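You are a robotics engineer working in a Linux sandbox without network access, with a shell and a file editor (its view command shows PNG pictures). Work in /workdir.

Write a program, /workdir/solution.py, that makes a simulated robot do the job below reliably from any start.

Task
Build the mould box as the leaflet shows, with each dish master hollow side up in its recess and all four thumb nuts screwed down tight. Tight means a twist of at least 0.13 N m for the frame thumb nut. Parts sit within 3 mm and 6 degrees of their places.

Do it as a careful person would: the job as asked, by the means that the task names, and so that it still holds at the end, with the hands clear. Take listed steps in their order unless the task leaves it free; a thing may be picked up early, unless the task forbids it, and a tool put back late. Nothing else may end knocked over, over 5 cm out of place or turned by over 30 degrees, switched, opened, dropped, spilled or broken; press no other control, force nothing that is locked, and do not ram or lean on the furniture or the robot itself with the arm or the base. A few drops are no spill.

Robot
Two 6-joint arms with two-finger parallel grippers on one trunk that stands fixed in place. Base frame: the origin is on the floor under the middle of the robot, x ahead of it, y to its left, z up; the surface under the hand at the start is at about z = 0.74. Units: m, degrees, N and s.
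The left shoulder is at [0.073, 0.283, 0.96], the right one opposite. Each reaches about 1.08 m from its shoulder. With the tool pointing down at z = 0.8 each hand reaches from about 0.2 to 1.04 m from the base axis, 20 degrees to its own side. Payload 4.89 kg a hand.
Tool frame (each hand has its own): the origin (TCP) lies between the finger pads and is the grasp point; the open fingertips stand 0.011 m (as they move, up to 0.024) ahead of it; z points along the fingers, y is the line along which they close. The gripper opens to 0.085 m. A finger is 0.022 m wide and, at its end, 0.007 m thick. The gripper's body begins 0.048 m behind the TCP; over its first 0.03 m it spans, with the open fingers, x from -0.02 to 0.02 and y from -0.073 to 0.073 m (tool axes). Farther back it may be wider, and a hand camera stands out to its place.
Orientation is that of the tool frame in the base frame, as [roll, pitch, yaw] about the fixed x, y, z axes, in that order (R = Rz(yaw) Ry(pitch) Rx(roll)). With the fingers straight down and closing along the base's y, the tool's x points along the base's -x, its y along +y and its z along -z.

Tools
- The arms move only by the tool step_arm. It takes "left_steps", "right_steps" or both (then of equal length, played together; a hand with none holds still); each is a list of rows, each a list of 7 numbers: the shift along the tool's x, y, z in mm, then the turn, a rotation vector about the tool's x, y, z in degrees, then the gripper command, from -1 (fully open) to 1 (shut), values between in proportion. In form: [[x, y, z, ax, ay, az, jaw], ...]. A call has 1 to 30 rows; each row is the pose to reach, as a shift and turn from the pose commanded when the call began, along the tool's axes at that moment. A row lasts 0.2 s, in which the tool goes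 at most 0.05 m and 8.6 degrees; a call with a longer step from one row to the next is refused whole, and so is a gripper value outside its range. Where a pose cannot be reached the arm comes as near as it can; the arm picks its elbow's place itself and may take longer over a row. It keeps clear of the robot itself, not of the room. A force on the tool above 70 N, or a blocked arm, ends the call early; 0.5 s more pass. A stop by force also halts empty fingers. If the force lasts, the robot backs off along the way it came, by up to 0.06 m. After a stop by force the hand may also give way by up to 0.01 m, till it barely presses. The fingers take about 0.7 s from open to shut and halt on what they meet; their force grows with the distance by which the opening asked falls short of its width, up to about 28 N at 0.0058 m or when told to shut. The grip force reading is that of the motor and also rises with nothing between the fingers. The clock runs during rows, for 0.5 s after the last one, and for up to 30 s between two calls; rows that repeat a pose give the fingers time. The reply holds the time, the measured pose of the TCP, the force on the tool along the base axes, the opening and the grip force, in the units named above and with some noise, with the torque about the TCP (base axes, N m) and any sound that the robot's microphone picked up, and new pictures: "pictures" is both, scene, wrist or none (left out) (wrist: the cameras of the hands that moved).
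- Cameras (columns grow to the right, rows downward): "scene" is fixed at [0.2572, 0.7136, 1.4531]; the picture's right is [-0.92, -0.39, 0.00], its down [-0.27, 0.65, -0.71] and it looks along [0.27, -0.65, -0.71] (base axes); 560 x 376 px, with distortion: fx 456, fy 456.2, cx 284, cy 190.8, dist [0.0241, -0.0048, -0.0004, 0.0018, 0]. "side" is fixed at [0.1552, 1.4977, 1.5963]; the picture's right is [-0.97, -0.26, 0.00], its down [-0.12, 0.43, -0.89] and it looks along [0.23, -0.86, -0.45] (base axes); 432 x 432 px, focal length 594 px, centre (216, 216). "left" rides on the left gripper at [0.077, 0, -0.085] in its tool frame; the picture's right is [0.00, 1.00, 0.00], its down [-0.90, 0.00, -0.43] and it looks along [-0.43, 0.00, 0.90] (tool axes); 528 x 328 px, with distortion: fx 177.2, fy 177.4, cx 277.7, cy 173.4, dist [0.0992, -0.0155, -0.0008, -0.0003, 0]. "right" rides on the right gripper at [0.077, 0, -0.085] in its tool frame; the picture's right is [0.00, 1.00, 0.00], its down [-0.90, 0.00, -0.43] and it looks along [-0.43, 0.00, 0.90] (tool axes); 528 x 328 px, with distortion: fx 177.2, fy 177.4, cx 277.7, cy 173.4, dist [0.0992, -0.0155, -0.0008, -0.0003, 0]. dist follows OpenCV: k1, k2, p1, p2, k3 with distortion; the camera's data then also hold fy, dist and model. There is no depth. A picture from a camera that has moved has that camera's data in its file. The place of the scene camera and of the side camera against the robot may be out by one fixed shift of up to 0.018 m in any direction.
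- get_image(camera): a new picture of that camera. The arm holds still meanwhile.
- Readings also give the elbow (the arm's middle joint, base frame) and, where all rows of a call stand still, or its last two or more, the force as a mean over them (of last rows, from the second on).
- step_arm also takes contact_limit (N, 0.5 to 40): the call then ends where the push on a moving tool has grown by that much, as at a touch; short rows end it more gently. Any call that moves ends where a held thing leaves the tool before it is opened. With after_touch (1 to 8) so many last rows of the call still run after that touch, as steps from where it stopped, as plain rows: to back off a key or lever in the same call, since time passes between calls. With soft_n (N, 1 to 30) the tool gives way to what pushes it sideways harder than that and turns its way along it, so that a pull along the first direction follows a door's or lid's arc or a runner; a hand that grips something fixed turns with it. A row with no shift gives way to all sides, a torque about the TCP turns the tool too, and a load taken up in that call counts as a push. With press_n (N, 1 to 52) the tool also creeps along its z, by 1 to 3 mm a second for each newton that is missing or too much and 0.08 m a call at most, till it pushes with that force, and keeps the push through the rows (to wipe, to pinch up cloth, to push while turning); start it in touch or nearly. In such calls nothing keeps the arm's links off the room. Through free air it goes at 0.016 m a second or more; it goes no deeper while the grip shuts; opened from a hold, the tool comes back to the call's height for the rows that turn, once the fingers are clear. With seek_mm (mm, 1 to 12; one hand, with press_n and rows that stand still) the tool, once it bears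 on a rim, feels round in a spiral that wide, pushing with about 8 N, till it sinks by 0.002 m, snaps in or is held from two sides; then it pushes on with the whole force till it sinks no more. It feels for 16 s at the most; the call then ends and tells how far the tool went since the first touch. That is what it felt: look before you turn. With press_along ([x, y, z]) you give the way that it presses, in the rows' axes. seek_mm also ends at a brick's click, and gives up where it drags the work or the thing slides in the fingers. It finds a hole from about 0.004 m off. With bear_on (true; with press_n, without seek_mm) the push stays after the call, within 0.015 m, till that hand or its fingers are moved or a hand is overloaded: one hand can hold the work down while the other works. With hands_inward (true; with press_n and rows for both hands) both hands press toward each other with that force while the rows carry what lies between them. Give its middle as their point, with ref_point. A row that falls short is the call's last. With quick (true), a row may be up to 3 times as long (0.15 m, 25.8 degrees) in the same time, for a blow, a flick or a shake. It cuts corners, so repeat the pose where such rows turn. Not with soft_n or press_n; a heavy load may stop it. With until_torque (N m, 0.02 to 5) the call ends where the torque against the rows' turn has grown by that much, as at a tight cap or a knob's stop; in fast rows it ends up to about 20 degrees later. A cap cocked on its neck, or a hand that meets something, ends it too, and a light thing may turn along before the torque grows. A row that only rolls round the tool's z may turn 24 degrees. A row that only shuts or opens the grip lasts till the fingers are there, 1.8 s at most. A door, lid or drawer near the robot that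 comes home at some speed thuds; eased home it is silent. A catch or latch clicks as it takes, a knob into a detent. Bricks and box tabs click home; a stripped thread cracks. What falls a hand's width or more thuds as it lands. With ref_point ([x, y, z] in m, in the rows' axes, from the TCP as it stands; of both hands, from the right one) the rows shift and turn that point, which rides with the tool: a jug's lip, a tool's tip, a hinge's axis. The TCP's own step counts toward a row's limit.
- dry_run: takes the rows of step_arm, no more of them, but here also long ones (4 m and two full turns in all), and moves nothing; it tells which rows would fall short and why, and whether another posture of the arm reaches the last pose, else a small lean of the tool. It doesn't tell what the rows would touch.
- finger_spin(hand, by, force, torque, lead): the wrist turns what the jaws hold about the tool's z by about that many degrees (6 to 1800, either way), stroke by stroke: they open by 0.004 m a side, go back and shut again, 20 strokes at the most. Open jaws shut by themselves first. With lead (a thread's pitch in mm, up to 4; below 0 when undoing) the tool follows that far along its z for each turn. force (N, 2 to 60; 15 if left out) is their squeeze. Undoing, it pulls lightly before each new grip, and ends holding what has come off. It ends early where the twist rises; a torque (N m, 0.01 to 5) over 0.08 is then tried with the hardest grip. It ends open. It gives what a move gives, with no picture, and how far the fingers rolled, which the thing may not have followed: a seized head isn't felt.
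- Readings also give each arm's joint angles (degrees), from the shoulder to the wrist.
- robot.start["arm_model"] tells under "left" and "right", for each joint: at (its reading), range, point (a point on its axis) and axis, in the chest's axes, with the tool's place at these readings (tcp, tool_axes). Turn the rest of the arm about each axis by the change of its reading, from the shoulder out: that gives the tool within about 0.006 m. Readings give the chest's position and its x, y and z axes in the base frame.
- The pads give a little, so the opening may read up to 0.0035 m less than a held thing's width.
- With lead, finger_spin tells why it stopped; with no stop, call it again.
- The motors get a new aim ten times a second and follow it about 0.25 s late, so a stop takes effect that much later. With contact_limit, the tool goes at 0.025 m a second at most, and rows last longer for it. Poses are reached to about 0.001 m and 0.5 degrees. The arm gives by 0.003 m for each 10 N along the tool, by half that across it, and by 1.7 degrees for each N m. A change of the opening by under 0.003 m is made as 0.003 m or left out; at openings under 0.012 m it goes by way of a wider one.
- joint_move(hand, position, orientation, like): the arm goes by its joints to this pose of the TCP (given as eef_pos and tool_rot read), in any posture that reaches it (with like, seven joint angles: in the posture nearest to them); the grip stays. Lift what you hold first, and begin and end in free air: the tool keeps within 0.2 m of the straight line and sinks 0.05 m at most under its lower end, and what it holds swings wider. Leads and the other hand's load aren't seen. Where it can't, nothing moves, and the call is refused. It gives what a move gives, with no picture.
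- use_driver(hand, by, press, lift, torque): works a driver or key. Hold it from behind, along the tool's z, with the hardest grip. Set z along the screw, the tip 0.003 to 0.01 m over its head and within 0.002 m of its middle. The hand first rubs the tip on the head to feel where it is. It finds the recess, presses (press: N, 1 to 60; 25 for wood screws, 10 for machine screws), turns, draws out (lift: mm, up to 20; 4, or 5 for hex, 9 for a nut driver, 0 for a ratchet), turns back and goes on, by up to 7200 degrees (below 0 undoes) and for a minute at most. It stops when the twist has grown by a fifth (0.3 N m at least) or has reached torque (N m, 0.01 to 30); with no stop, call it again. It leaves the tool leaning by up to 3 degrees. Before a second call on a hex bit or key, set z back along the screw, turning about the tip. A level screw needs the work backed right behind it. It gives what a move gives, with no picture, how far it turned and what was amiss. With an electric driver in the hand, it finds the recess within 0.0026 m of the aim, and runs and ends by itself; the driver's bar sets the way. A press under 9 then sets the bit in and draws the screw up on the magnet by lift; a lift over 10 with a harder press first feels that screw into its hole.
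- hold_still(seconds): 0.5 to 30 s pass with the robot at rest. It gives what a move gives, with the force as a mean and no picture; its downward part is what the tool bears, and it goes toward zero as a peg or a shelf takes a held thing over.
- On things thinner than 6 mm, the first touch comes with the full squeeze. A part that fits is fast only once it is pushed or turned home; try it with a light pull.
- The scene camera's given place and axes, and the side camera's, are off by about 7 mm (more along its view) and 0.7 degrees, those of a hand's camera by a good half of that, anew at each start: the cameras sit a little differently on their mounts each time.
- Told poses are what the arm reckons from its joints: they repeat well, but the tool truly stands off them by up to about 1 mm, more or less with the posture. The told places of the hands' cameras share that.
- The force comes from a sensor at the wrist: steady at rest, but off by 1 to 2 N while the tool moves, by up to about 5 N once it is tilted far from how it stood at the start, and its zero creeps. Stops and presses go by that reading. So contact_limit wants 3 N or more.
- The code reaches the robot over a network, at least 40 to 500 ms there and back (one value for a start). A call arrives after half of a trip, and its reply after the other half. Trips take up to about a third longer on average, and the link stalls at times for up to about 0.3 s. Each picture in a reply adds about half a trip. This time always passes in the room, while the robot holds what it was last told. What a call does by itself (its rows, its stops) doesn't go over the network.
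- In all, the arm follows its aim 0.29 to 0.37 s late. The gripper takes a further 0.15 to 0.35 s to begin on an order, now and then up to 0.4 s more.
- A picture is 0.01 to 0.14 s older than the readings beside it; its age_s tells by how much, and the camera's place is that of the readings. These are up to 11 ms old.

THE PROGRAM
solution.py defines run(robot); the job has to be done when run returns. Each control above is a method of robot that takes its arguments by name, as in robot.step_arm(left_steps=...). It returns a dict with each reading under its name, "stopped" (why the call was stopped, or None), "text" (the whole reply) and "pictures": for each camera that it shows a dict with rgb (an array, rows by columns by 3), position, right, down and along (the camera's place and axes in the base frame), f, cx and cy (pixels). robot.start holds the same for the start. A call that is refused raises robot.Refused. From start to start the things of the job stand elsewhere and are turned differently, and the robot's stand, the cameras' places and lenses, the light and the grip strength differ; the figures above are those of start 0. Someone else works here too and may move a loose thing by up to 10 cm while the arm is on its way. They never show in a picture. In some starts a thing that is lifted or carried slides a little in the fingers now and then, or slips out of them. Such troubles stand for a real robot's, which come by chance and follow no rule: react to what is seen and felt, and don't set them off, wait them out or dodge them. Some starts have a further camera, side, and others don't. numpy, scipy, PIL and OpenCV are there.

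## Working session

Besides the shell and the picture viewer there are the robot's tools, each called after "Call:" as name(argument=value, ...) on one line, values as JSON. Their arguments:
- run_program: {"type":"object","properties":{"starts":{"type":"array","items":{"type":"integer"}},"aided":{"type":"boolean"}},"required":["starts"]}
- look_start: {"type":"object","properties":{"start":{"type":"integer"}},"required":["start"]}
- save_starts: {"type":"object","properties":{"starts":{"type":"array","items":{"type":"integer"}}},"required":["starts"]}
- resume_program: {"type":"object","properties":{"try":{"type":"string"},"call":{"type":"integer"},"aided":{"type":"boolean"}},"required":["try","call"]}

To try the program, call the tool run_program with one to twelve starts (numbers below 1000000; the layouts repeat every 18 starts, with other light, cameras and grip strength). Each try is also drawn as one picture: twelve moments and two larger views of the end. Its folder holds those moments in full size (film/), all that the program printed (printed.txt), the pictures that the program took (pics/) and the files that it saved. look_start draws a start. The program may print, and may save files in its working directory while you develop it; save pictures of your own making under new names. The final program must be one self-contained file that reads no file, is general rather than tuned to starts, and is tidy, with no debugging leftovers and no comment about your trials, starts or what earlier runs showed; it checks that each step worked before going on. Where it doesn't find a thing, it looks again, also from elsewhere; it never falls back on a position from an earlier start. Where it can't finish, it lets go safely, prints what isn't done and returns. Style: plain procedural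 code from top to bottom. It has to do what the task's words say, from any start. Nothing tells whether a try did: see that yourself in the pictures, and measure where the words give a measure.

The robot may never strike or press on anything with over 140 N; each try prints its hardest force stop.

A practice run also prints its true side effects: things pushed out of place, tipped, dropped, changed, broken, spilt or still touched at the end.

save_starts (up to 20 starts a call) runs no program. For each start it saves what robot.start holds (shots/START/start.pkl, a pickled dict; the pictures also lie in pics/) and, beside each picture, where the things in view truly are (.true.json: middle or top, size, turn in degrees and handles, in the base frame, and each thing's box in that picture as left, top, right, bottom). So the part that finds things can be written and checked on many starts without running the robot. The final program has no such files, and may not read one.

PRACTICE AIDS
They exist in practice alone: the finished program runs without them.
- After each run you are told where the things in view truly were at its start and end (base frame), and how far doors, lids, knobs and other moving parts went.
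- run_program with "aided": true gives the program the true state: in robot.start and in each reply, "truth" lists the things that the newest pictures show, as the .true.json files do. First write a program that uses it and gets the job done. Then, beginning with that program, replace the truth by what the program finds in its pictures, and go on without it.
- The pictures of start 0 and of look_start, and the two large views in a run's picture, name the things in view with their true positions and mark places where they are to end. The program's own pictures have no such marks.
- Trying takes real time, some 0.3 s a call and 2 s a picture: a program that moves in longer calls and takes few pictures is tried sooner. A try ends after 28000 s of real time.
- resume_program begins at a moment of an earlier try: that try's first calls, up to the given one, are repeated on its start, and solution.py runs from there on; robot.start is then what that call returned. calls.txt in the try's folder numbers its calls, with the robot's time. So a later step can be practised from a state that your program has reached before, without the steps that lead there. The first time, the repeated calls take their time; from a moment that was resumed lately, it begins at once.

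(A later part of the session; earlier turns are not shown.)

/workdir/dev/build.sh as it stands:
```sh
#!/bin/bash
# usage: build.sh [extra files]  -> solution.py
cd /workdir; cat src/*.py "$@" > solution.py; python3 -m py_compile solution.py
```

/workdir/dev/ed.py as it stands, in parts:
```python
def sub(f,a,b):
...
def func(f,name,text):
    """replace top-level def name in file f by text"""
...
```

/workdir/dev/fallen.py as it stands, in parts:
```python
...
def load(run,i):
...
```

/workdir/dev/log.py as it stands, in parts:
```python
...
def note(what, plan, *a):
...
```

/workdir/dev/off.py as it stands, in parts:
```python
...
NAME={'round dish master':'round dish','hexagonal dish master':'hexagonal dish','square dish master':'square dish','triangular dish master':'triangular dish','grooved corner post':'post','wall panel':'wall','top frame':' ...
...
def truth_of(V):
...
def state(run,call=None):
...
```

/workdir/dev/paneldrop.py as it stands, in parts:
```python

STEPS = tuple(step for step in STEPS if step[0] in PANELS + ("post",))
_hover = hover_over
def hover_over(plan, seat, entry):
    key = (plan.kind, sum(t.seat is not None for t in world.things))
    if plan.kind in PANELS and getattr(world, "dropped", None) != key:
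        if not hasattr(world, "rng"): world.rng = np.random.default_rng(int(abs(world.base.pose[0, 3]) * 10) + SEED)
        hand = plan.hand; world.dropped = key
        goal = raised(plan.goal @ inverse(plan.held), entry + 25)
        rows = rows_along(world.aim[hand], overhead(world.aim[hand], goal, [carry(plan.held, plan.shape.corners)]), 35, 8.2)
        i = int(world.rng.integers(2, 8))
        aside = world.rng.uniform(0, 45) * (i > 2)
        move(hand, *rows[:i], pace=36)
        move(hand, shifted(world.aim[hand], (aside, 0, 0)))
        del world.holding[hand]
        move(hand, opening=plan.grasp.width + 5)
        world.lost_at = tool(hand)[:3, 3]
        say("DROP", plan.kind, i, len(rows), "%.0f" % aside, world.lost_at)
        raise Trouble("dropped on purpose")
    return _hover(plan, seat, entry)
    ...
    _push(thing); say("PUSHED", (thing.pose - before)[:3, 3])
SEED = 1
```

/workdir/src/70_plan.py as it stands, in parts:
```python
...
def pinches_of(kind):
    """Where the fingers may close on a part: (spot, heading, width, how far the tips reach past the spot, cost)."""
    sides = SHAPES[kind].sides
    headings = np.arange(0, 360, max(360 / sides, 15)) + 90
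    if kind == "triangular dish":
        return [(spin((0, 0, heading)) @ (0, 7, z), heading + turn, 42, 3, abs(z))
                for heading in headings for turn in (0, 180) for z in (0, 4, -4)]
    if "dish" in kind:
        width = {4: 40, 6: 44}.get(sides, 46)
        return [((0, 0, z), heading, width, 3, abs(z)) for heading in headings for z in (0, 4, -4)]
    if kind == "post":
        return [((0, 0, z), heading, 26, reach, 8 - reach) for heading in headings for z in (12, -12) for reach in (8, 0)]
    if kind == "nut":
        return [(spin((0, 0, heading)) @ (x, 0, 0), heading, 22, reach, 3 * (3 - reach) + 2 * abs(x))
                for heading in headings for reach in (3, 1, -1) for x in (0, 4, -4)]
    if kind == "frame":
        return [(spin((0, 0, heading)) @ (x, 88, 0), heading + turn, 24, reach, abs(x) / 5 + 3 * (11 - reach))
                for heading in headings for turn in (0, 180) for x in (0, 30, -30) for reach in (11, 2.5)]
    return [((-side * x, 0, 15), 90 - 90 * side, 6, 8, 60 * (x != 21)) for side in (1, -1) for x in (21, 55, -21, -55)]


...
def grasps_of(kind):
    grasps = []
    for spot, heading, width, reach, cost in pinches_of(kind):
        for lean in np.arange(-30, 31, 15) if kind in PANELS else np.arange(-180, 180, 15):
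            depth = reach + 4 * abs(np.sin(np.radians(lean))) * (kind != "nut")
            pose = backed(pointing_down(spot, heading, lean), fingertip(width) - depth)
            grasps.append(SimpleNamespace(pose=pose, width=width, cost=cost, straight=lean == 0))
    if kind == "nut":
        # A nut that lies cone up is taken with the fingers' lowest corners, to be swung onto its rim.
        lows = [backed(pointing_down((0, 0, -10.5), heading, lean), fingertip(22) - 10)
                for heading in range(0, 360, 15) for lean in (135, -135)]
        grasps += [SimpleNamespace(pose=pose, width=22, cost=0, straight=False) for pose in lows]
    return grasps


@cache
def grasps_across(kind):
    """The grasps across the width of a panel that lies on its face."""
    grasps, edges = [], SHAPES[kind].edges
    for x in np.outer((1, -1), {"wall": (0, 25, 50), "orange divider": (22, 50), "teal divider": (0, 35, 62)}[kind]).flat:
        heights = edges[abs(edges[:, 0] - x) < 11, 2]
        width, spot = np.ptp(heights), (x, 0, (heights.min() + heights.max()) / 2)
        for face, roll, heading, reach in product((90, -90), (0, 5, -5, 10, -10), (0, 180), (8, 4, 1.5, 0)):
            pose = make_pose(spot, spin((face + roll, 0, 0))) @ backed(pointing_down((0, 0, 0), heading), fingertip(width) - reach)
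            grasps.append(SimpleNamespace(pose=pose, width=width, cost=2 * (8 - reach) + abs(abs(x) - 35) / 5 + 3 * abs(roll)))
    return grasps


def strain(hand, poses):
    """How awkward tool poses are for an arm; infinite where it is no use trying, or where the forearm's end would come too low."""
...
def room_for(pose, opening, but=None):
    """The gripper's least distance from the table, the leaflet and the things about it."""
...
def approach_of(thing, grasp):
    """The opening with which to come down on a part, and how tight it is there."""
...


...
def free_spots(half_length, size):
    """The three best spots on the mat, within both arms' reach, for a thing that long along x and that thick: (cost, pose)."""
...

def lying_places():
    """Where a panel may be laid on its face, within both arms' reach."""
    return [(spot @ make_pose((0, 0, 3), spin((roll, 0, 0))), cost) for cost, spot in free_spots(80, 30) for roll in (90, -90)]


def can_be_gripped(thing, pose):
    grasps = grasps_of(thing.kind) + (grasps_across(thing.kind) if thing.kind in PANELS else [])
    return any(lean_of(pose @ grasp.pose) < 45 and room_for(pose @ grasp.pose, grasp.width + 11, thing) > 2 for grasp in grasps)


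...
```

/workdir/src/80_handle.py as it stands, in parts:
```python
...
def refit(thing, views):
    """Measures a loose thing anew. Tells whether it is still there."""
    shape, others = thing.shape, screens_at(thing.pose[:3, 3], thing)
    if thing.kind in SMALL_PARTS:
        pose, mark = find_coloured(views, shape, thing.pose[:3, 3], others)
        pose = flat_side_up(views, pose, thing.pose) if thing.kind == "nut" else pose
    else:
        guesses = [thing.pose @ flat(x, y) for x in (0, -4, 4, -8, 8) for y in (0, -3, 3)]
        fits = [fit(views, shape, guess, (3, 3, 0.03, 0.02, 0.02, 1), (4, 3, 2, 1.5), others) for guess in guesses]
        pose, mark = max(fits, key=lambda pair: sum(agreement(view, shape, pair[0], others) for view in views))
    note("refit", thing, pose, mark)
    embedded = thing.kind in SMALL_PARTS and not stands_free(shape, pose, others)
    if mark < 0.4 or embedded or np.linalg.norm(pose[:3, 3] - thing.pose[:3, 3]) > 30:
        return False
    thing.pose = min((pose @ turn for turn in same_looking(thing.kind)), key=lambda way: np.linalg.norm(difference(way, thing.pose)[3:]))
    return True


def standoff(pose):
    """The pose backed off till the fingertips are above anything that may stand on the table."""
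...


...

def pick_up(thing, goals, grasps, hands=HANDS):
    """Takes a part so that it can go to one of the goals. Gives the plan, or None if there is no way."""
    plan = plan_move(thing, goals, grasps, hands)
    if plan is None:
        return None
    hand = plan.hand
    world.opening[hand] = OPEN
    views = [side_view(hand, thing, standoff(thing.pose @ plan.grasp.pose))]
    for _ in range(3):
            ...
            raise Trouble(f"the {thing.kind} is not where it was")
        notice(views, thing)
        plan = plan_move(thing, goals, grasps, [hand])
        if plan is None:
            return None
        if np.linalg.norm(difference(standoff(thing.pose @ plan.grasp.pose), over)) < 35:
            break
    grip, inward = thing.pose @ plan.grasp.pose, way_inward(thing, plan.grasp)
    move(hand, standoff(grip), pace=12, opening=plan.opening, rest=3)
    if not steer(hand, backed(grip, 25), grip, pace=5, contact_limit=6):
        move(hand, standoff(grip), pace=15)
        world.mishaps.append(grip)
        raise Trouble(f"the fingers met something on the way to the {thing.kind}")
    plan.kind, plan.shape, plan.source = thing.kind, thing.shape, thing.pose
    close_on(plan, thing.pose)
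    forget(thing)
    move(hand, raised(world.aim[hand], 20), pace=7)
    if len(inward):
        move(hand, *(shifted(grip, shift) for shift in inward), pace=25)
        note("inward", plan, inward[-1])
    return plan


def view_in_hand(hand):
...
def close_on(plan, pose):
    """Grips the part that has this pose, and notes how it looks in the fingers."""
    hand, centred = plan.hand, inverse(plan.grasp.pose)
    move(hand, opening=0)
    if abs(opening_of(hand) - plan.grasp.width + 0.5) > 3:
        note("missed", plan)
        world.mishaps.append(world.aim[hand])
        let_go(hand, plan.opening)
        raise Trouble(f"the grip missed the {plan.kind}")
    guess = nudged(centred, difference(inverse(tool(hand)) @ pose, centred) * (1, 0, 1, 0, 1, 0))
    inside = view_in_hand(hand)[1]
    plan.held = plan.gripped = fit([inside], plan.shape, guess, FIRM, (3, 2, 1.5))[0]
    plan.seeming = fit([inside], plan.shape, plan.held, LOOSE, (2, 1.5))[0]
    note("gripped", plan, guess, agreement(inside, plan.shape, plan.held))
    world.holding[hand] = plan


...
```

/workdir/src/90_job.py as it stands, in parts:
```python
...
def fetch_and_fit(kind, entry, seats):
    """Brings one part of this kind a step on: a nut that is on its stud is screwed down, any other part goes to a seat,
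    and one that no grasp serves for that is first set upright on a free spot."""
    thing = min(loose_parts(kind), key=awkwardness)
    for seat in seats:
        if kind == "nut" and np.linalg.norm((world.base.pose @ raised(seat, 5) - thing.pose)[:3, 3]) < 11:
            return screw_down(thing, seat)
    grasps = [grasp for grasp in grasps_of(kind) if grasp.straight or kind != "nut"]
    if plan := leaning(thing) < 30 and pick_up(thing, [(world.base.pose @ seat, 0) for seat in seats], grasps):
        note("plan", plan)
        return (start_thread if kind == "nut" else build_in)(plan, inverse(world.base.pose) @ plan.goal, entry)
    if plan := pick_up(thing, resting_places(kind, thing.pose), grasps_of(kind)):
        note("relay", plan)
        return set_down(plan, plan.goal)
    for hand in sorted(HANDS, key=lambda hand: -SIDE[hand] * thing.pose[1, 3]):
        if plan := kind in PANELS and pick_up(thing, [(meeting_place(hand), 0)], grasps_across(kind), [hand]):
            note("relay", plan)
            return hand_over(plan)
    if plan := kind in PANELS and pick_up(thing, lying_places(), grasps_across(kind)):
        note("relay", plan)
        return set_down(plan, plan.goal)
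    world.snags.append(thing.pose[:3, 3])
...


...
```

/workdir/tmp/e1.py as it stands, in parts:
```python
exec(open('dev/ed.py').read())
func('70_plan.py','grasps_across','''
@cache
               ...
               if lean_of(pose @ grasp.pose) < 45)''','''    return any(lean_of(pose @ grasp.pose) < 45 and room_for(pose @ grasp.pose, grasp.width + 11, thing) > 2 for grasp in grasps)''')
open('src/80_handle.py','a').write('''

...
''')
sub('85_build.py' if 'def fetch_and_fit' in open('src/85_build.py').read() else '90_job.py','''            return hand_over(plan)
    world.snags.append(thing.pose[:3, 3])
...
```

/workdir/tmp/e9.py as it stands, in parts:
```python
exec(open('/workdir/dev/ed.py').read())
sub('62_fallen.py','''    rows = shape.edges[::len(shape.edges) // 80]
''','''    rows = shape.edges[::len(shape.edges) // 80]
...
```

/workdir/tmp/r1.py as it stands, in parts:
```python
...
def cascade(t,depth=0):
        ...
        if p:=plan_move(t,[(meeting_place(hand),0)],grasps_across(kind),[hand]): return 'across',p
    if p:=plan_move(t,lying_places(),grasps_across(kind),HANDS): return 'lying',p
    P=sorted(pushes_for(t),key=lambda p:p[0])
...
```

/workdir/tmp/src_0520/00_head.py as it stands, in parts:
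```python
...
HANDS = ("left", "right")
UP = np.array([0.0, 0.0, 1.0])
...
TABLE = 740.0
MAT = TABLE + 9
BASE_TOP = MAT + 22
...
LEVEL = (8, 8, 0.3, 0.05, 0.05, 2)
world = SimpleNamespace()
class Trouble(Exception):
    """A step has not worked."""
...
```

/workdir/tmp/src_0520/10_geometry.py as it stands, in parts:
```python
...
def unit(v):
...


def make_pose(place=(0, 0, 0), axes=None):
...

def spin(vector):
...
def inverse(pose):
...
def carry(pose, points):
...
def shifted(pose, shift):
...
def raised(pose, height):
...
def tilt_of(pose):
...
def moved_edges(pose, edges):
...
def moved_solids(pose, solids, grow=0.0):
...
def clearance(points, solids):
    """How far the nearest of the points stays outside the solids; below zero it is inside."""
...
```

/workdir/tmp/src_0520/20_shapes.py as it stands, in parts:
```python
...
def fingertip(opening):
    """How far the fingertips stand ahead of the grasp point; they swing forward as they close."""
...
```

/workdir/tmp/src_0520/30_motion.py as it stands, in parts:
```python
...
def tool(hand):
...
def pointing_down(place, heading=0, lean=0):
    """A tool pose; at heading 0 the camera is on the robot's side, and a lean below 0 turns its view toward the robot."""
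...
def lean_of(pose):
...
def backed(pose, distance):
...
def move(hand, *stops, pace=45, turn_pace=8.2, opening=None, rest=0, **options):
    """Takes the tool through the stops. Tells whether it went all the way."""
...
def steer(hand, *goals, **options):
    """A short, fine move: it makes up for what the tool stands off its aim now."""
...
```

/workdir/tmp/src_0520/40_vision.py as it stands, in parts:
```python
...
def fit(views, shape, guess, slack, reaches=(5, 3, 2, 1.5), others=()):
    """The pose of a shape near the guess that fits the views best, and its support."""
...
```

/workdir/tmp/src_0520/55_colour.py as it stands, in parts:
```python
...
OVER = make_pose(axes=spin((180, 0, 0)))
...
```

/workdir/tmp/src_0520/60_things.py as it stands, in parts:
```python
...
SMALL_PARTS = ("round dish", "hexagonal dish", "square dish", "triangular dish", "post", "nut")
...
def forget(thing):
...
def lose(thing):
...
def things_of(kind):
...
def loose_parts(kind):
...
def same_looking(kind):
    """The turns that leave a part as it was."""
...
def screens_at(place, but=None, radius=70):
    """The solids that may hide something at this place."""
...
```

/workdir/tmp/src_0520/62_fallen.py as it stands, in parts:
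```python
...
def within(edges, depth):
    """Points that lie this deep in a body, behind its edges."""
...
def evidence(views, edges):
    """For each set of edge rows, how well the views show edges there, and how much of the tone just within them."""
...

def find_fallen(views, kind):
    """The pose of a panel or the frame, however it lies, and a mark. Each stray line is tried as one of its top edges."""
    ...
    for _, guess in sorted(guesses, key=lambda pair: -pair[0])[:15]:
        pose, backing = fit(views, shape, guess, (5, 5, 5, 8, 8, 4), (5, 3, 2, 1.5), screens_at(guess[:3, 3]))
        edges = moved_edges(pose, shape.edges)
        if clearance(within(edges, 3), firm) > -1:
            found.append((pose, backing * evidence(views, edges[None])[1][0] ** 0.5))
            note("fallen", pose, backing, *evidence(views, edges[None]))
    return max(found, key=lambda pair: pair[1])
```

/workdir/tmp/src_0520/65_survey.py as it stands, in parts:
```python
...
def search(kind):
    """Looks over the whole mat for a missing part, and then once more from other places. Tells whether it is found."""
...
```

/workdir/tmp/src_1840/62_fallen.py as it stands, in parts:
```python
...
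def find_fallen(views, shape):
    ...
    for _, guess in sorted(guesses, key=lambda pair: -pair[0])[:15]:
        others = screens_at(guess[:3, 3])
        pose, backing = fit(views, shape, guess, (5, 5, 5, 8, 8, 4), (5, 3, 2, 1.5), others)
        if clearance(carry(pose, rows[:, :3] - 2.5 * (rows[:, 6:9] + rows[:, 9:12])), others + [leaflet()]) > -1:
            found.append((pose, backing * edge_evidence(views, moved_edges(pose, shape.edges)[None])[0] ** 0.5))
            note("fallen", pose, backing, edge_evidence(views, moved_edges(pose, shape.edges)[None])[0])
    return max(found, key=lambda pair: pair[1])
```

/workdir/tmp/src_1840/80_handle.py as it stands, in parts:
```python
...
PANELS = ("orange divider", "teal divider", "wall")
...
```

```bash
cd /workdir; cat > tmp/e2.py <<'E'
exec(open('dev/ed.py').read())
sub('62_fallen.py','''def find_fallen(views, kind):''','''def squared(shape, pose):
    """The nearest pose in which a panel lies flat, or stands upright with its top edge where it was, on one of the level surfaces."""
    along = unit(pose[:3, 0] * (1, 1, 0))
    level = make_pose(pose[:3, 3], np.column_stack([along, np.cross(UP, along), UP]))
    roll = 90 * round(np.degrees(np.arctan2(pose[2, 1], pose[2, 2])) / 90)
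    square = shifted(level @ make_pose(axes=spin((roll, 0, 0))), 23 * pose[2, 2] * pose[:3, 2] * (1, 1, 0))
    gaps = np.array([TABLE, MAT + 0.5, MAT + 15, BASE_TOP]) - carry(square, shape.corners)[:, 2].min()
    return raised(square, min(gaps, key=abs))


def find_fallen(views, kind):''')
sub('62_fallen.py','''        pose, backing = fit(views, shape, guess, (5, 5, 5, 8, 8, 4), (5, 3, 2, 1.5), screens_at(guess[:3, 3]))
        edges = moved_edges(pose, shape.edges)
        if clearance(within(edges, 3), firm) > -1:
            found.append((pose, backing * evidence(views, edges[None])[1][0] ** 0.5))
            note("fallen", pose, backing, *evidence(views, edges[None]))
''','''        others = screens_at(guess[:3, 3])
        free = fit(views, shape, guess, (5, 5, 5, 8, 8, 4), (5, 3, 2, 1.5), others)
        square = fit(views, shape, squared(shape, free[0]), LEVEL, (3, 2, 1.5), others)
        for (pose, backing), credit in ((free, 0), (square, 0.03)):
            edges = moved_edges(pose, shape.edges)
            if clearance(within(edges, 3), firm) > -1:
                found.append((pose, backing * evidence(views, edges[None])[1][0] ** 0.5 + credit))
                note("fallen", pose, backing, evidence(views, edges[None])[1][0], credit)
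''')
E
python3 tmp/e2.py
cat > tmp/r3.py <<'E'
exec(open('dev/fallen.py').read())
import re
runs=sys.argv[1:]
for run in runs:
    L=pickle.load(open('/workdir/runs/'+run+'/log.pkl','rb'))[0]; seen={}
    lines=open('runs/'+run+'/notes.txt').read().splitlines()
    for a,b in zip(lines,lines[1:]):
        m=re.search(r'ABOUT (\d+)',a); k=re.search(r'FOUND (wall|orange divider|teal divider)',b)
        if not(m and k): continue
        i,kind=int(m[1]),k[1]; V=load(run,i)
        known=[t.pose[:3,3] for t in things_of(kind)]
        T=[t for t in truth_of(V) if NAME.get(t['name'])==kind and all(np.linalg.norm(1000*np.array(t['centre'])-p)>14 for p in known)]
        key=tuple(np.round(np.array(T[0]['centre'])*200)) if T else None
        seen[key]=seen.get(key,0)+1
        if seen[key]>3: continue
        N=[]; note=lambda w,p,a,t,c: N.append((float(a*t**.5),c,p))
        pose,b=find_fallen(V,kind)
        out='%s %3d %-6s'%(run[4:],i,kind[:6])
        for c in (0,0.03):
            n=max([x for x in N if x[1]==c],key=lambda x:x[0],default=None)
            if n is None: out+=' | none'+' '*28; continue
            t=min(T,key=lambda t:np.linalg.norm(1000*np.array(t['centre'])-n[2][:3,3])) if T else None
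            e=n[2][:3,3]-1000*np.array(t['centre']) if t else np.zeros(3)+999
            fold=lambda a:min(a,180-a)
            out+=' | %s%.2f xy %5.1f z %5.1f tilt %3.0f/%3s'%('*' if n[2] is pose else ' ',n[0],np.linalg.norm(e[:2]),e[2],fold(tilt_of(n[2])),t and fold(t.get('tilt',0)))
        print(out,flush=True)
E
(python3 tmp/r3.py 033_start0 033_start1 033_start3 033_start14 > tmp/r3a.txt 2>&1 &) ; python3 tmp/r3.py 033_start5 033_start7 033_start8 033_start11 > tmp/r3b.txt 2>&1; sleep 5; cat tmp/r3a.txt tmp/r3b.txt
```

```text
start0  27 orange |  0.80 xy   1.4 z   0.5 tilt   0/  0 | *0.80 xy   1.4 z   0.5 tilt   0/  0
start0  31 orange |  0.81 xy   1.1 z   0.6 tilt   0/  0 | *0.81 xy   1.0 z   0.5 tilt   0/  0
start0  35 orange |  0.60 xy   2.3 z   6.5 tilt  12/  0 | *0.68 xy   1.0 z  -0.2 tilt   0/  0
start0  39 orange |  0.79 xy   1.2 z   0.6 tilt   0/  0 | *0.79 xy   1.2 z   0.5 tilt   0/  0
start0  43 orange |  0.81 xy   0.7 z   0.6 tilt   0/  0 | *0.81 xy   0.7 z   0.5 tilt   0/  0
start1  27 orange |  0.77 xy   0.5 z   0.6 tilt   0/  0 | *0.76 xy   0.5 z   0.3 tilt   0/  0
start1  41 teal d |  0.77 xy   0.5 z   1.3 tilt   0/  0 | *0.76 xy   0.5 z   0.6 tilt   0/  0
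start1  83 wall   |  0.77 xy   0.7 z   0.1 tilt   0/  0 | *0.77 xy   0.7 z   0.1 tilt   0/  0
start1  97 wall   |  0.79 xy   0.1 z  -0.0 tilt   1/  0 | *0.78 xy   0.1 z  -0.1 tilt   0/  0
start1 111 wall   |  0.72 xy   1.5 z  -0.3 tilt   1/  0 | *0.71 xy   1.5 z   0.2 tilt   0/  0
start1 125 wall   | *0.55 xy 344.1 z  33.8 tilt  25/  0 |  0.22 xy 307.0 z -12.5 tilt  90/  0
start1 129 wall   | *0.46 xy 327.5 z  44.5 tilt  23/  0 |  0.41 xy 328.0 z  23.9 tilt   0/  0
start1 133 wall   | *0.48 xy 332.3 z  40.8 tilt  23/  0 |  0.34 xy 306.2 z -21.9 tilt  90/  0
start3  27 orange | *0.78 xy   0.3 z   0.8 tilt  86/ 88 |  0.70 xy   0.9 z   1.8 tilt  90/ 88
start3  34 orange | *0.79 xy   0.2 z   0.3 tilt  83/ 83 |  0.67 xy   0.4 z   2.7 tilt  90/ 83
start3  55 teal d |  0.79 xy   0.1 z   0.4 tilt  90/ 90 | *0.79 xy   0.2 z   0.1 tilt  90/ 90
start3  68 teal d |  0.77 xy   1.1 z   0.8 tilt  90/ 90 | *0.77 xy   1.1 z   0.2 tilt  90/ 90
start3 119 wall   |  0.78 xy   0.4 z  -0.5 tilt  88/ 90 | *0.77 xy   0.6 z  -0.1 tilt  90/ 90
start3 133 wall   |  0.79 xy   0.1 z   0.0 tilt   1/  0 | *0.78 xy   0.3 z   0.0 tilt   0/  0
start3 147 wall   |  0.79 xy   0.2 z  -0.5 tilt   1/  0 | *0.78 xy   0.2 z  -0.2 tilt   0/  0
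start3 162 wall   |  0.85 xy   0.5 z  -0.2 tilt  90/ 90 | *0.84 xy   0.6 z  -0.2 tilt  90/ 90
start3 176 wall   |  0.80 xy   0.5 z  -0.1 tilt   0/  0 | *0.80 xy   0.5 z   0.2 tilt   0/  0
start14  27 orange |  0.73 xy   1.0 z   0.3 tilt  89/ 90 | *0.73 xy   0.9 z   0.2 tilt  90/ 90
start14  48 teal d |  0.77 xy   0.9 z   0.1 tilt   1/  0 | *0.76 xy   0.9 z   0.1 tilt   0/  0
start14  52 teal d |  0.76 xy   0.8 z   0.5 tilt   1/  0 | *0.75 xy   1.0 z   0.2 tilt   0/  0
start14  94 wall   | *0.76 xy   1.1 z   0.1 tilt   2/  0 |  0.73 xy   1.0 z  -0.3 tilt   0/  0
start14 108 wall   |  0.73 xy   9.8 z   0.9 tilt  23/  0 | *0.73 xy   0.6 z  -0.6 tilt   0/  0
start14 122 wall   |  0.86 xy   1.2 z   0.4 tilt  89/ 90 | *0.86 xy   1.2 z   0.2 tilt  90/ 90
start5  27 orange |  0.51 xy   3.7 z  17.0 tilt  83/ 90 | *0.69 xy   1.6 z   6.6 tilt  90/ 90
start5  31 orange |  0.82 xy   0.4 z  -0.1 tilt  90/ 90 | *0.82 xy   0.4 z  -0.1 tilt  90/ 90
start5  35 orange |  0.83 xy   0.5 z   0.1 tilt  89/ 90 | *0.83 xy   0.5 z   0.1 tilt  90/ 90
start5  49 orange |  0.83 xy   0.4 z  -0.8 tilt   0/  0 | *0.83 xy   0.3 z  -0.9 tilt   0/  0
start5  63 teal d |  0.83 xy   0.2 z   0.2 tilt   0/  0 | *0.83 xy   0.2 z   0.1 tilt   0/  0
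start5  70 teal d |  0.83 xy   0.7 z   0.5 tilt   0/  0 | *0.83 xy   0.8 z   0.2 tilt   0/  0
start5 119 wall   |  0.74 xy   0.6 z   0.4 tilt   0/  0 | *0.73 xy   0.6 z   0.2 tilt   0/  0
start5 133 wall   |  0.81 xy   0.4 z  -0.7 tilt   0/  0 | *0.81 xy   0.5 z  -0.3 tilt   0/  0
start5 139 wall   |  0.83 xy   0.3 z  -0.3 tilt   0/  0 | *0.83 xy   0.4 z  -0.2 tilt   0/  0
start5 153 wall   |  0.84 xy   0.6 z  -0.8 tilt  90/ 90 | *0.84 xy   0.6 z  -0.4 tilt  90/ 90
start5 174 wall   | *0.72 xy   0.8 z   0.2 tilt  45/ 45 |  0.33 xy   9.4 z  -0.8 tilt  90/ 45
start7  27 orange | *0.86 xy   0.8 z   0.3 tilt   5/  5 |  0.68 xy   1.4 z   3.7 tilt   0/  5
start7  41 teal d |  0.76 xy   0.3 z  -0.2 tilt   0/  0 | *0.76 xy   0.3 z  -0.4 tilt   0/  0
start7  90 wall   |  0.78 xy   0.6 z  -1.0 tilt   2/  0 | *0.77 xy   0.7 z  -0.7 tilt   0/  0
start7 104 wall   | *0.70 xy   1.4 z  -1.1 tilt  78/ 78 |  0.66 xy   0.4 z   4.3 tilt  90/ 78
start7 118 wall   |  0.86 xy   0.7 z  -0.4 tilt   0/  0 | *0.85 xy   0.8 z  -0.2 tilt   0/  0
start7 129 wall   | *0.73 xy   0.9 z  -0.8 tilt  85/ 90 |  0.65 xy   0.2 z  -0.5 tilt  90/ 90
start7 133 wall   |  0.53 xy 153.3 z   4.5 tilt  90/ 90 | *0.50 xy 153.1 z   0.0 tilt  90/ 90
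start7 137 wall   | *0.55 xy 374.1 z  71.7 tilt  11/ 90 |  0.41 xy 374.0 z  52.9 tilt   0/ 90
start8  27 orange | *0.79 xy   0.7 z   0.8 tilt   7/  8 |  0.57 xy   0.3 z   5.9 tilt   0/  8
start8  31 orange | *0.80 xy   0.6 z   1.1 tilt   7/  8 |  0.58 xy   0.7 z   6.0 tilt   0/  8
start8  35 orange | *0.80 xy   0.7 z   0.7 tilt   7/  8 |  0.58 xy   1.4 z   6.0 tilt   0/  8
start11  27 orange |  0.82 xy   0.9 z   1.2 tilt  88/ 90 | *0.82 xy   0.9 z   0.5 tilt  90/ 90
start11  34 orange |  0.81 xy   0.4 z   1.2 tilt  89/ 90 | *0.81 xy   0.4 z   0.4 tilt  90/ 90
start11  55 teal d |  0.83 xy   0.6 z   0.3 tilt   0/  0 | *0.83 xy   0.6 z   0.2 tilt   0/  0
start11 120 wall   |  0.79 xy   0.1 z   0.2 tilt   0/  0 | *0.79 xy   0.1 z   0.1 tilt   0/  0
start11 134 wall   |  0.80 xy   1.0 z   0.7 tilt  88/ 90 | *0.79 xy   1.0 z   0.2 tilt  90/ 90
start11 148 wall   |  0.84 xy   0.4 z   0.8 tilt   1/  0 | *0.82 xy   0.3 z   0.3 tilt   0/  0
start11 155 wall   |  0.80 xy   0.6 z  -0.2 tilt   1/  0 | *0.79 xy   0.6 z  -0.2 tilt   0/  0
start11 164 wall   |  0.74 xy   1.2 z   0.8 tilt   1/  0 | *0.74 xy   1.3 z   0.7 tilt   0/  0
start11 181 wall   |  0.84 xy   1.2 z   0.4 tilt  89/ 90 | *0.84 xy   1.1 z   0.2 tilt  90/ 90
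start11 189 wall   |  0.84 xy   0.8 z   0.9 tilt  89/ 90 | *0.84 xy   0.8 z   0.4 tilt  90/ 90
start11 197 wall   |  0.83 xy   0.9 z   0.4 tilt  89/ 90 | *0.84 xy   0.9 z   0.1 tilt  90/ 90
start11 205 wall   |  0.85 xy   1.5 z   0.7 tilt  89/ 90 | *0.85 xy   1.4 z   0.3 tilt  90/ 90
start11 213 wall   |  0.87 xy   0.6 z   0.7 tilt  90/ 90 | *0.86 xy   0.6 z   0.3 tilt  90/ 90
start11 221 wall   |  0.83 xy   1.0 z   0.2 tilt  90/ 90 | *0.83 xy   0.9 z   0.1 tilt  90/ 90
start11 235 wall   | *0.73 xy   0.8 z   1.5 tilt  48/ 48 |  0.20 xy  11.0 z   0.1 tilt  90/ 48
```

```bash
cd /workdir; grep -h -A1 "PUSH " runs/033_start{3,5,7,14}/notes.txt | grep -v "^--" | head -24; grep -h "FOUND.*divider.*tilt 1[5-8]" runs/033_start*/notes.txt | cut -c1-100 | head -20; cat > tmp/r4.py <<'E'
exec(open('tmp/r1.py').read().split("if __name__")[0])
state('runs/033_start8',76); t=loose_parts('orange divider')[0]
for reach in (8,4,0):
  for lean in (0,20,-20):
    print(reach,lean,np.array([max(min(room_for(t.pose@backed(pointing_down((x,0,15),h,lean*s),fingertip(6)-reach),o,t) for o in (6,13)) for h,s in ((0,1),(180,-1))) for x in range(-80,81,10)]))
E
python3 tmp/r4.py
```

```text
  425 #241 PUSH teal divider [-1.4 90.7  3.9] tilt 90
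  454 #249 PUSHED [-1.5 47.   0. ]
 1104 #677 PUSH wall [-3.6  2.   0.2] tilt 88
 1104 #677 PUSHED [0. 0. 0.]
  149 #84 PUSH orange divider [-105.3   15.1    4.4] tilt 90
  180 #92 PUSHED [-0.4 47.   0. ]
  811 #524 PUSH wall [60.6  5.3 25.9] tilt 0
  830 #532 PUSHED [-1.4 47.   0. ]
  811 #515 PUSH wall [190.1  42.2 -15.8] tilt 78
  850 #523 PUSHED [  -9.9 -111.6    0. ]
  861 #531 PUSH wall [196.   -1.1 -20.4] tilt 85
  861 #531 PUSHED [0. 0. 0.]
  926 #555 PUSH wall [195.9  -1.5 -20.9] tilt 87
  926 #555 PUSHED [0. 0. 0.]
  954 #563 PUSH wall [196.   -1.2 -20.8] tilt 86
  954 #563 PUSHED [0. 0. 0.]
  978 #571 PUSH wall [196.   -1.3 -21.1] tilt 86
  978 #571 PUSHED [0. 0. 0.]
 1042 #595 PUSH wall [196.1  -1.5 -20.9] tilt 86
 1042 #595 PUSHED [0. 0. 0.]
  329 #165 PUSH teal divider [-39.8  15.3  24.4] tilt 1
  360 #174 PUSHED [  6.8 -76.7   0. ]
  133 #78   FOUND orange divider (array([547.4, -20.8, 772.5]), 'tilt 180') 0.80
  173 #96   FOUND orange divider (array([544.7, -58.8, 772.6]), 'tilt 180') 0.81
  233 #122   FOUND orange divider (array([543.1, -96.5, 772.6]), 'tilt 180') 0.79
  254 #130   FOUND orange divider (array([542.5, -96.5, 772.6]), 'tilt 180') 0.81
  276 #138   FOUND orange divider (array([542.8, -96.7, 772.2]), 'tilt 180') 0.81
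  297 #146   FOUND orange divider (array([544.1, -96.7, 778.5]), 'tilt 170') 0.60
  315 #154   FOUND orange divider (array([543.1, -96.4, 772.6]), 'tilt 180') 0.78
  336 #162   FOUND orange divider (array([544.9, -96.2, 772.9]), 'tilt 173') 0.72
  358 #170   FOUND orange divider (array([542.6, -96.7, 772.4]), 'tilt 180') 0.81
  380 #178   FOUND orange divider (array([542.7, -96.7, 771.7]), 'tilt 180') 0.82
  403 #186   FOUND orange divider (array([542.7, -96.6, 771.8]), 'tilt 180') 0.82
  426 #194   FOUND orange divider (array([544.2, -96.7, 777.3]), 'tilt 172') 0.62
8 0 [-2.  -2.6 -2.6 -2.5 -2.5 -2.5 -3.4 -3.4  2.6  2.7 -3.3 -3.7 -3.7 -2.6  0.9  6.7  4.5]
8 20 [-2.6 -2.6 -2.6 -2.5 -2.5 -2.5 -3.4 -3.4  2.7  2.5 -3.5 -3.7 -3.8 -2.9 -0.3  5.3  8.9]
8 -20 [-2.6 -2.6 -2.5 -2.5 -2.5 -2.5 -3.4 -3.4  1.3 -0.  -3.7 -3.7 -3.7 -1.8  0.9 -2.2 -2.9]
4 0 [ 1.5  0.4 -0.9 -1.8 -2.5 -2.5 -3.4 -3.4  3.2  2.6 -3.4 -3.7 -3.9 -2.   1.1  7.2  4.8]
4 20 [ 0.7 -0.6 -1.5 -2.3 -2.5 -2.5 -3.4 -3.4  2.7  3.2 -3.2 -3.7 -3.7 -2.9 -0.3  5.3 11.7]
4 -20 [-1.4 -1.8 -2.5 -2.5 -2.5 -2.5 -3.4 -3.4  2.6 -0.  -3.7 -3.7 -3.  -0.8  1.7 -2.2 -3. ]
0 0 [ 5.   4.   2.9  1.7  0.5 -0.8 -1.3 -1.3  3.6  2.7 -3.7 -3.7 -3.8 -1.9  1.3  7.6  5.1]
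0 20 [ 4.   2.8  2.   0.8 -0.5 -1.5 -2.4 -3.   2.7  3.3 -3.3 -3.7 -3.7 -2.9 -0.3  5.3 13.2]
0 -20 [ 2.   0.7 -0.6 -1.5 -1.9 -2.5 -2.9  0.5  3.9 -0.  -3.9 -3.7 -3.5 -2.1  1.9 -2.3 -3.1]
```

```bash
cd /workdir; cat > tmp/e3.py <<'E'
exec(open('dev/ed.py').read())
func('62_fallen.py','squared','''
def squared(shape, pose, firm):
    """The nearest pose in which a panel lies level, or stands upright with its top edge where it was, on the firm things."""
    along = unit(pose[:3, 0] * (1, 1, 0))
    level = make_pose(pose[:3, 3] + 23 * pose[2, 2] * pose[:3, 2] * (1, 1, 0), np.column_stack([along, np.cross(UP, along), UP]))
    square = level @ make_pose(axes=spin((90 * round(np.degrees(np.arctan2(pose[2, 1], pose[2, 2])) / 90), 0, 0)))
    soles = within(moved_edges(square, shape.edges[::3]), 3) - 3.5 * UP
    for lift in np.arange(8, -8, -0.5):
        if soles[:, 2].min() + lift < TABLE or clearance(soles + lift * UP, firm) < 0:
            return raised(square, lift)
    return pose
''')
sub('62_fallen.py','''        square = fit(views, shape, squared(shape, free[0]), LEVEL, (3, 2, 1.5), others)
''','''        square = fit(views, shape, squared(shape, free[0], firm), LEVEL, (3, 2, 1.5), others)
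''')
sub('62_fallen.py','''            if clearance(within(edges, 3), firm) > -1:
''','''            if clearance(within(edges, 3), firm) > -1 and edges[:, 2].min() > TABLE - 2.5:
''')
sub('70_plan.py','''    return [((-side * x, 0, 15), 90 - 90 * side, 6, 8, 60 * (x != 21)) for side in (1, -1) for x in (21, 55, -21, -55)]
''','''    return [((-side * x, 0, 15), 90 - 90 * side, 6, reach, cost + 10 * (8 - reach)) for side in (1, -1) for reach in (8, 0)
            for x, cost in {21: 0, -21: 60, 55: 60, -55: 60, 68: 90, -68: 90}.items()]
''')
sub('70_plan.py','''        grasps += [SimpleNamespace(pose=pose, width=22, cost=0, straight=False) for pose in lows]
''','''        grasps += [SimpleNamespace(pose=pose, width=22, cost=0, straight=False) for pose in lows]
    if "divider" in kind:
        grasps += [SimpleNamespace(**{**vars(grasp), "pose": OVER @ grasp.pose}) for grasp in grasps]
''')
sub('70_plan.py','''            grasps.append(SimpleNamespace(pose=pose, width=width, cost=2 * (8 - reach) + abs(abs(x) - 35) / 5 + 3 * abs(roll)))
''','''            cost = (8 - reach) ** 2 / 3 + abs(abs(x) - 35) / 5 + 3 * abs(roll)
            grasps.append(SimpleNamespace(pose=pose, width=width, cost=cost))
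''')
func('70_plan.py','lying_places','''
def lying_places():
    """Where a panel may be laid on its face within both arms' reach, or let go leaning so that it falls on its face."""
    return [(spot @ make_pose((0, 0, height), spin((roll, 0, 0))), cost) for cost, spot in free_spots(80, 30)
            for roll, height in ((90, 3), (-90, 3), (135, 19), (-135, 19))]
''')
sub('70_plan.py','''def can_be_gripped(thing, pose):
    grasps = grasps_of(thing.kind) + (grasps_across(thing.kind) if thing.kind in PANELS else [])
    return any(lean_of(pose @ grasp.pose) < 45 and room_for(pose @ grasp.pose, grasp.width + 11, thing) > 2 for grasp in grasps)
''','''def all_grasps(kind):
    return grasps_of(kind) + (grasps_across(kind) if kind in PANELS else [])


def can_be_gripped(thing, pose):
    return any(room_for(pose @ grasp.pose, grasp.width + 11, thing) > 2
               for grasp in all_grasps(thing.kind) if grasp.cost < 65 and lean_of(pose @ grasp.pose) < 45)
''')
sub('90_job.py','pick_up(thing, lying_places(), grasps_across(kind))','pick_up(thing, lying_places(), all_grasps(kind))')
sub('80_handle.py','''    if mark < 0.4 or embedded or''','''    if mark < (0.6 if thing.kind in PANELS else 0.4) or embedded or''')
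sub('80_handle.py','''def pick_up(thing''','''def reach_round(plan, grip):
    """Takes the open fingers down round a part. Round a panel that lies on its face they feel for what it lies on,
    so as to close just above that."""
    hand, swing = plan.hand, fingertip(plan.grasp.width) - fingertip(plan.opening)
    move(hand, standoff(grip), pace=12, opening=plan.opening, rest=3)
    there = steer(hand, backed(grip, 25), grip, pace=5, contact_limit=6)
    if there and plan.kind in PANELS and plan.grasp.width > 6:
        steer(hand, backed(grip, -swing - 4), pace=1.5, contact_limit=3)
        there = (inverse(grip) @ tool(hand))[2, 3] > swing - 2
        note("felt", plan, swing, (inverse(grip) @ tool(hand))[2, 3], (inverse(plan.grasp.pose))[2, 3] - fingertip(plan.grasp.width))
        move(hand, backed(world.aim[hand], swing + 0.7))
    if not there:
        move(hand, standoff(grip), pace=15)
        world.mishaps.append(grip)
        raise Trouble(f"the fingers met something on the way to the {plan.kind}")


def pick_up(thing''')
sub('80_handle.py','''    move(hand, standoff(grip), pace=12, opening=plan.opening, rest=3)
    if not steer(hand, backed(grip, 25), grip, pace=5, contact_limit=6):
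        move(hand, standoff(grip), pace=15)
        world.mishaps.append(grip)
        raise Trouble(f"the fingers met something on the way to the {thing.kind}")
    plan.kind, plan.shape, plan.source = thing.kind, thing.shape, thing.pose
    close_on(plan, thing.pose)
    forget(thing)
''','''    plan.kind, plan.shape, plan.source = thing.kind, thing.shape, thing.pose
    try:
        reach_round(plan, grip)
        close_on(plan, thing.pose)
    except Trouble:
        if thing.kind in PANELS:
            lose(thing)
        raise
    forget(thing)
''')
sub('80_handle.py','''    move(hand, opening=0)
    if abs(opening_of''','''    move(hand, opening=plan.grasp.width - 9)
    if abs(opening_of''')
sub('80_handle.py','''    world.holding[hand] = plan
''','''    world.holding[hand], world.opening[hand] = plan, 0
''')
E
python3 tmp/e3.py; grep -n "^OVER" src/*.py
sed -i 's/lying_places(),grasps_across(kind)/lying_places(),all_grasps(kind)/' tmp/r1.py
cat > tmp/r5.py <<'E'
exec(open('tmp/r1.py').read().split("if __name__")[0])
for run,call,kind in (('033_start0',78,'orange divider'),('033_start8',76,'orange divider'),('033_start7',515,'wall'),('033_start7',531,'wall'),('033_start11',726,'wall'),('033_start3',189,'teal divider'),('032_start65',210,'orange divider')):
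    state('runs/'+run,call); t=min(loose_parts(kind),key=awkwardness)
    firm=[p for o in world.things if o is not t and o.kind not in SMALL_PARTS for p in moved_solids(o.pose,o.shape.solids,-.5)]
    if call in(531,726,189): t.pose=squared(t.shape,t.pose,firm)
    t0=time.time(); print(run,call,t.pose[:3,3],'tilt %.0f'%tilt_of(t.pose),end=' '); tag,p=cascade(t)
    print(tag,p and '%s cost %.0f lean %.0f open %.0f grasp %s'%(p.hand,p.cost,lean_of(t.pose@p.grasp.pose),p.opening,carry(p.grasp.pose,(0,0,fingertip(p.grasp.width)))),'%.1fs'%(time.time()-t0),flush=True)
E
python3 tmp/r5.py > tmp/r5.txt 2>&1 &
python3 tmp/r3.py 033_start5 033_start7 033_start14 033_start0; wait; cat tmp/r5.txt
```

```text
src/55_colour.py:8:OVER = make_pose(axes=spin((180, 0, 0)))
start5  27 orange |  0.51 xy   3.7 z  17.0 tilt  83/ 90 | *0.50 xy   3.3 z  16.6 tilt  90/ 90
start5  31 orange |  0.82 xy   0.4 z  -0.1 tilt  90/ 90 | *0.80 xy   0.3 z  -1.1 tilt  90/ 90
start5  35 orange |  0.83 xy   0.5 z   0.1 tilt  89/ 90 | *0.82 xy   0.4 z  -0.7 tilt  90/ 90
start5  49 orange |  0.83 xy   0.4 z  -0.8 tilt   0/  0 | *0.83 xy   0.4 z  -0.4 tilt   0/  0
start5  63 teal d |  0.83 xy   0.2 z   0.2 tilt   0/  0 | *0.83 xy   0.2 z   0.2 tilt   0/  0
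start5  70 teal d |  0.83 xy   0.7 z   0.5 tilt   0/  0 | *0.83 xy   0.8 z   0.4 tilt   0/  0
start5 119 wall   |  0.74 xy   0.6 z   0.4 tilt   0/  0 | *0.73 xy   0.6 z   0.4 tilt   0/  0
start5 133 wall   |  0.81 xy   0.4 z  -0.7 tilt   0/  0 | *0.81 xy   0.5 z  -0.4 tilt   0/  0
start5 139 wall   |  0.83 xy   0.3 z  -0.3 tilt   0/  0 | *0.82 xy   0.4 z  -0.1 tilt   0/  0
start5 153 wall   |  0.84 xy   0.6 z  -0.8 tilt  90/ 90 | *0.84 xy   0.6 z  -1.4 tilt  90/ 90
start5 174 wall   | *0.72 xy   0.8 z   0.2 tilt  45/ 45 |  0.57 xy 285.8 z  14.5 tilt  49/ 45
start7  27 orange | *0.86 xy   0.8 z   0.3 tilt   5/  5 |  0.68 xy   1.4 z   3.7 tilt   0/  5
start7  41 teal d |  0.76 xy   0.3 z  -0.2 tilt   0/  0 | *0.76 xy   0.3 z  -0.1 tilt   0/  0
start7  90 wall   |  0.78 xy   0.6 z  -1.0 tilt   2/  0 | *0.77 xy   0.7 z  -0.6 tilt   0/  0
start7 104 wall   | *0.70 xy   1.4 z  -1.1 tilt  78/ 78 |  0.66 xy   0.6 z   2.8 tilt  90/ 78
start7 118 wall   |  0.86 xy   0.7 z  -0.4 tilt   0/  0 | *0.85 xy   0.8 z  -0.2 tilt   0/  0
start7 129 wall   |  0.50 xy 280.0 z  68.0 tilt  85/ 90 | *0.64 xy   0.2 z  -0.4 tilt  90/ 90
start7 133 wall   |  0.53 xy 153.3 z   4.5 tilt  90/ 90 | *0.51 xy 153.0 z   0.5 tilt  90/ 90
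start7 137 wall   | *0.55 xy 374.1 z  71.7 tilt  11/ 90 |  0.48 xy 374.7 z  73.2 tilt   4/ 90
start14  27 orange |  0.73 xy   1.0 z   0.3 tilt  89/ 90 | *0.72 xy   1.0 z  -0.8 tilt  90/ 90
start14  48 teal d |  0.77 xy   0.9 z   0.1 tilt   1/  0 | *0.76 xy   0.9 z   0.4 tilt   0/  0
start14  52 teal d |  0.76 xy   0.8 z   0.5 tilt   1/  0 | *0.75 xy   1.0 z   0.5 tilt   0/  0
start14  94 wall   | *0.76 xy   1.1 z   0.1 tilt   2/  0 |  0.72 xy   1.1 z   0.3 tilt   0/  0
start14 108 wall   |  0.73 xy   9.8 z   0.9 tilt  23/  0 | *0.72 xy   0.7 z   0.2 tilt   0/  0
start14 122 wall   |  0.86 xy   1.2 z   0.4 tilt  89/ 90 | *0.85 xy   1.2 z  -0.5 tilt  90/ 90
start0  27 orange |  0.80 xy   1.4 z   0.5 tilt   0/  0 | *0.80 xy   1.3 z   1.3 tilt   0/  0
start0  31 orange |  0.81 xy   1.1 z   0.6 tilt   0/  0 | *0.81 xy   1.0 z   1.2 tilt   0/  0
start0  35 orange |  0.60 xy   2.3 z   6.5 tilt  12/  0 | *0.64 xy   0.8 z   1.0 tilt   0/  0
start0  39 orange |  0.79 xy   1.2 z   0.6 tilt   0/  0 | *0.78 xy   1.2 z   1.4 tilt   0/  0
start0  43 orange |  0.81 xy   0.7 z   0.6 tilt   0/  0 | *0.81 xy   0.7 z   1.2 tilt   0/  0
033_start0 78 [547.4 -20.8 772.5] tilt 180 push 8 left [ -1. -47.  -0.] head -2 -> push 8 left [ -1. -47.  -0.] head -2 None 7.1s
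033_start8 76 [ 577.4 -218.6  781.8] tilt 7 seat right cost 115 lean 7 open 22 grasp [68.  0.  7.] 0.8s
033_start7 515 [ 647.  -348.1  746.9] tilt 78 push 21 right [   0. -112.    0.] head -5 -> across right cost 120 lean 7 open 66 grasp [-50.   0.   0.] 19.4s
033_start7 531 [ 647.  -391.6  743.2] tilt 90 NONE None 7.6s
033_start11 726 [ 648.5 -310.1  766.4] tilt 90 across right cost 101 lean 0 open 66 grasp [25.  0.  0.] 2.5s
033_start3 189 [ 621.  -148.1  768.4] tilt 90 across right cost 131 lean 5 open 62 grasp [35.  0.  0.] 3.8s
032_start65 210 [ 460.3 -369.   754.5] tilt 110 push 9 right [  0. -47.  -0.] head -0 -> across right cost 119 lean 20 open 62 grasp [-50.    1.5  -0. ] 6.5s
```

```bash
cd /workdir; cat > tmp/r6.py <<'E'
exec(open('tmp/r1.py').read().split("if __name__")[0])
state('runs/033_start0',78); t=loose_parts('orange divider')[0]
print([(round(c),s[:3,3]) for c,s in free_spots(80,30)],[(round(c),s[:3,3]) for c,s in free_spots(80,20)],len(free_spots(80,3)))
G=[g for g in grasps_of(t.kind) if strain('right',t.pose@g.pose)<20]
print(len(G),sorted(round(approach_of(t,g)[0]) for g in G if np.isfinite(approach_of(t,g)[0])))
for goal,c in lying_places():
    print([ (round(min(strain(h,goal@turn@g.pose) for h in HANDS),0), round(room_for(goal@turn@g.pose,14,t))) for turn in same_looking(t.kind) for g in G[:2]])
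import glob
for run in sorted(glob.glob('runs/032_*')):
    c=[int(l.split()[1][1:]) for l in open(run+'/notes.txt') if 'STEP orange' in l or 'STEP wall' in l]
    out=[]
    for call in (c[0],c[-1]):
        state(run,call); out.append([len(free_spots(80,s)) for s in (30,20,3)])
    print(run,out)
E
python3 tmp/r6.py
```

```text
[] [] 3
24 [0, 0, 0, 0, 0, 0, 0, 0, 0, 0, 0, 0, 0, 0, 0, 0]
runs/032_start54 [[3, 3, 3], [3, 3, 3]]
runs/032_start55 [[3, 3, 3], [3, 3, 3]]
runs/032_start56 [[3, 3, 3], [3, 3, 3]]
runs/032_start57 [[1, 3, 3], [3, 3, 3]]
runs/032_start58 [[3, 3, 3], [3, 3, 3]]
runs/032_start59 [[3, 3, 3], [3, 3, 3]]
runs/032_start60 [[0, 1, 3], [3, 3, 3]]
runs/032_start61 [[0, 2, 3], [3, 3, 3]]
runs/032_start62 [[3, 3, 3], [3, 3, 3]]
runs/032_start63 [[2, 3, 3], [3, 3, 3]]
runs/032_start64 [[0, 0, 3], [1, 2, 3]]
runs/032_start65 [[2, 3, 3], [2, 3, 3]]
```

```bash
cd /workdir; python3 - <<'E'
exec(open('dev/ed.py').read())
sub('70_plan.py','free_spots(80, 30)','free_spots(80, 12)')
s=open('dev/paneldrop.py').read()
s=s.replace("aside = world.rng.uniform(0, 45) * (i > 2)","aside = world.rng.uniform(-25, 25) * (i > 2) * (plan.kind != 'orange divider') + 10 * (len(loose_parts('wall')) > 1)").replace("SEED = 1","SEED = 2")
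s=s.replace("i = int(world.rng.integers(2, 8))","i = int(world.rng.integers(3, 11))")
s=s.replace('''STEPS = tuple(step for step in STEPS if step[0] in PANELS + ("post",))''','''STEPS = tuple(step for step in STEPS if step[0] in PANELS + ("post",))
def spin_down(*a): pass''')
open('dev/paneldrop.py','w').write(s)
E
python3 tmp/r5.py 2>&1 | head -1; dev/build.sh dev/log.py dev/paneldrop.py; python3 -c "import ast;ast.parse(open('/workdir/solution.py').read())"
```

```text
033_start0 78 [547.4 -20.8 772.5] tilt 180 lying right cost 141 lean 0 open 22 grasp [-21.  -0.  -7.] 1.0s
```

```bash
cd /workdir; python3 - <<'E'
s=open('dev/paneldrop.py').read()
s=s.replace("SEED = 2","SEED = 1")
a=s.index("        i = int(world.rng"); b=s.index("        move(hand, *rows[:i]")
s=s[:a]+'''        if plan.kind == "orange divider":
            i = int(world.rng.integers(2, 8)); aside = world.rng.uniform(0, 45) * (i > 2)
        else:
            i = int(world.rng.integers(3, 11)); aside = world.rng.uniform(-25, 25) + 10 * (len(loose_parts("wall")) > 1) - 12 * (not loose_parts("wall"))
'''+s[b:]
open('dev/paneldrop.py','w').write(s)
E
dev/build.sh dev/log.py dev/paneldrop.py; python3 -c "import ast;ast.parse(open('/workdir/solution.py').read())"
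```

```text
(no output)
```

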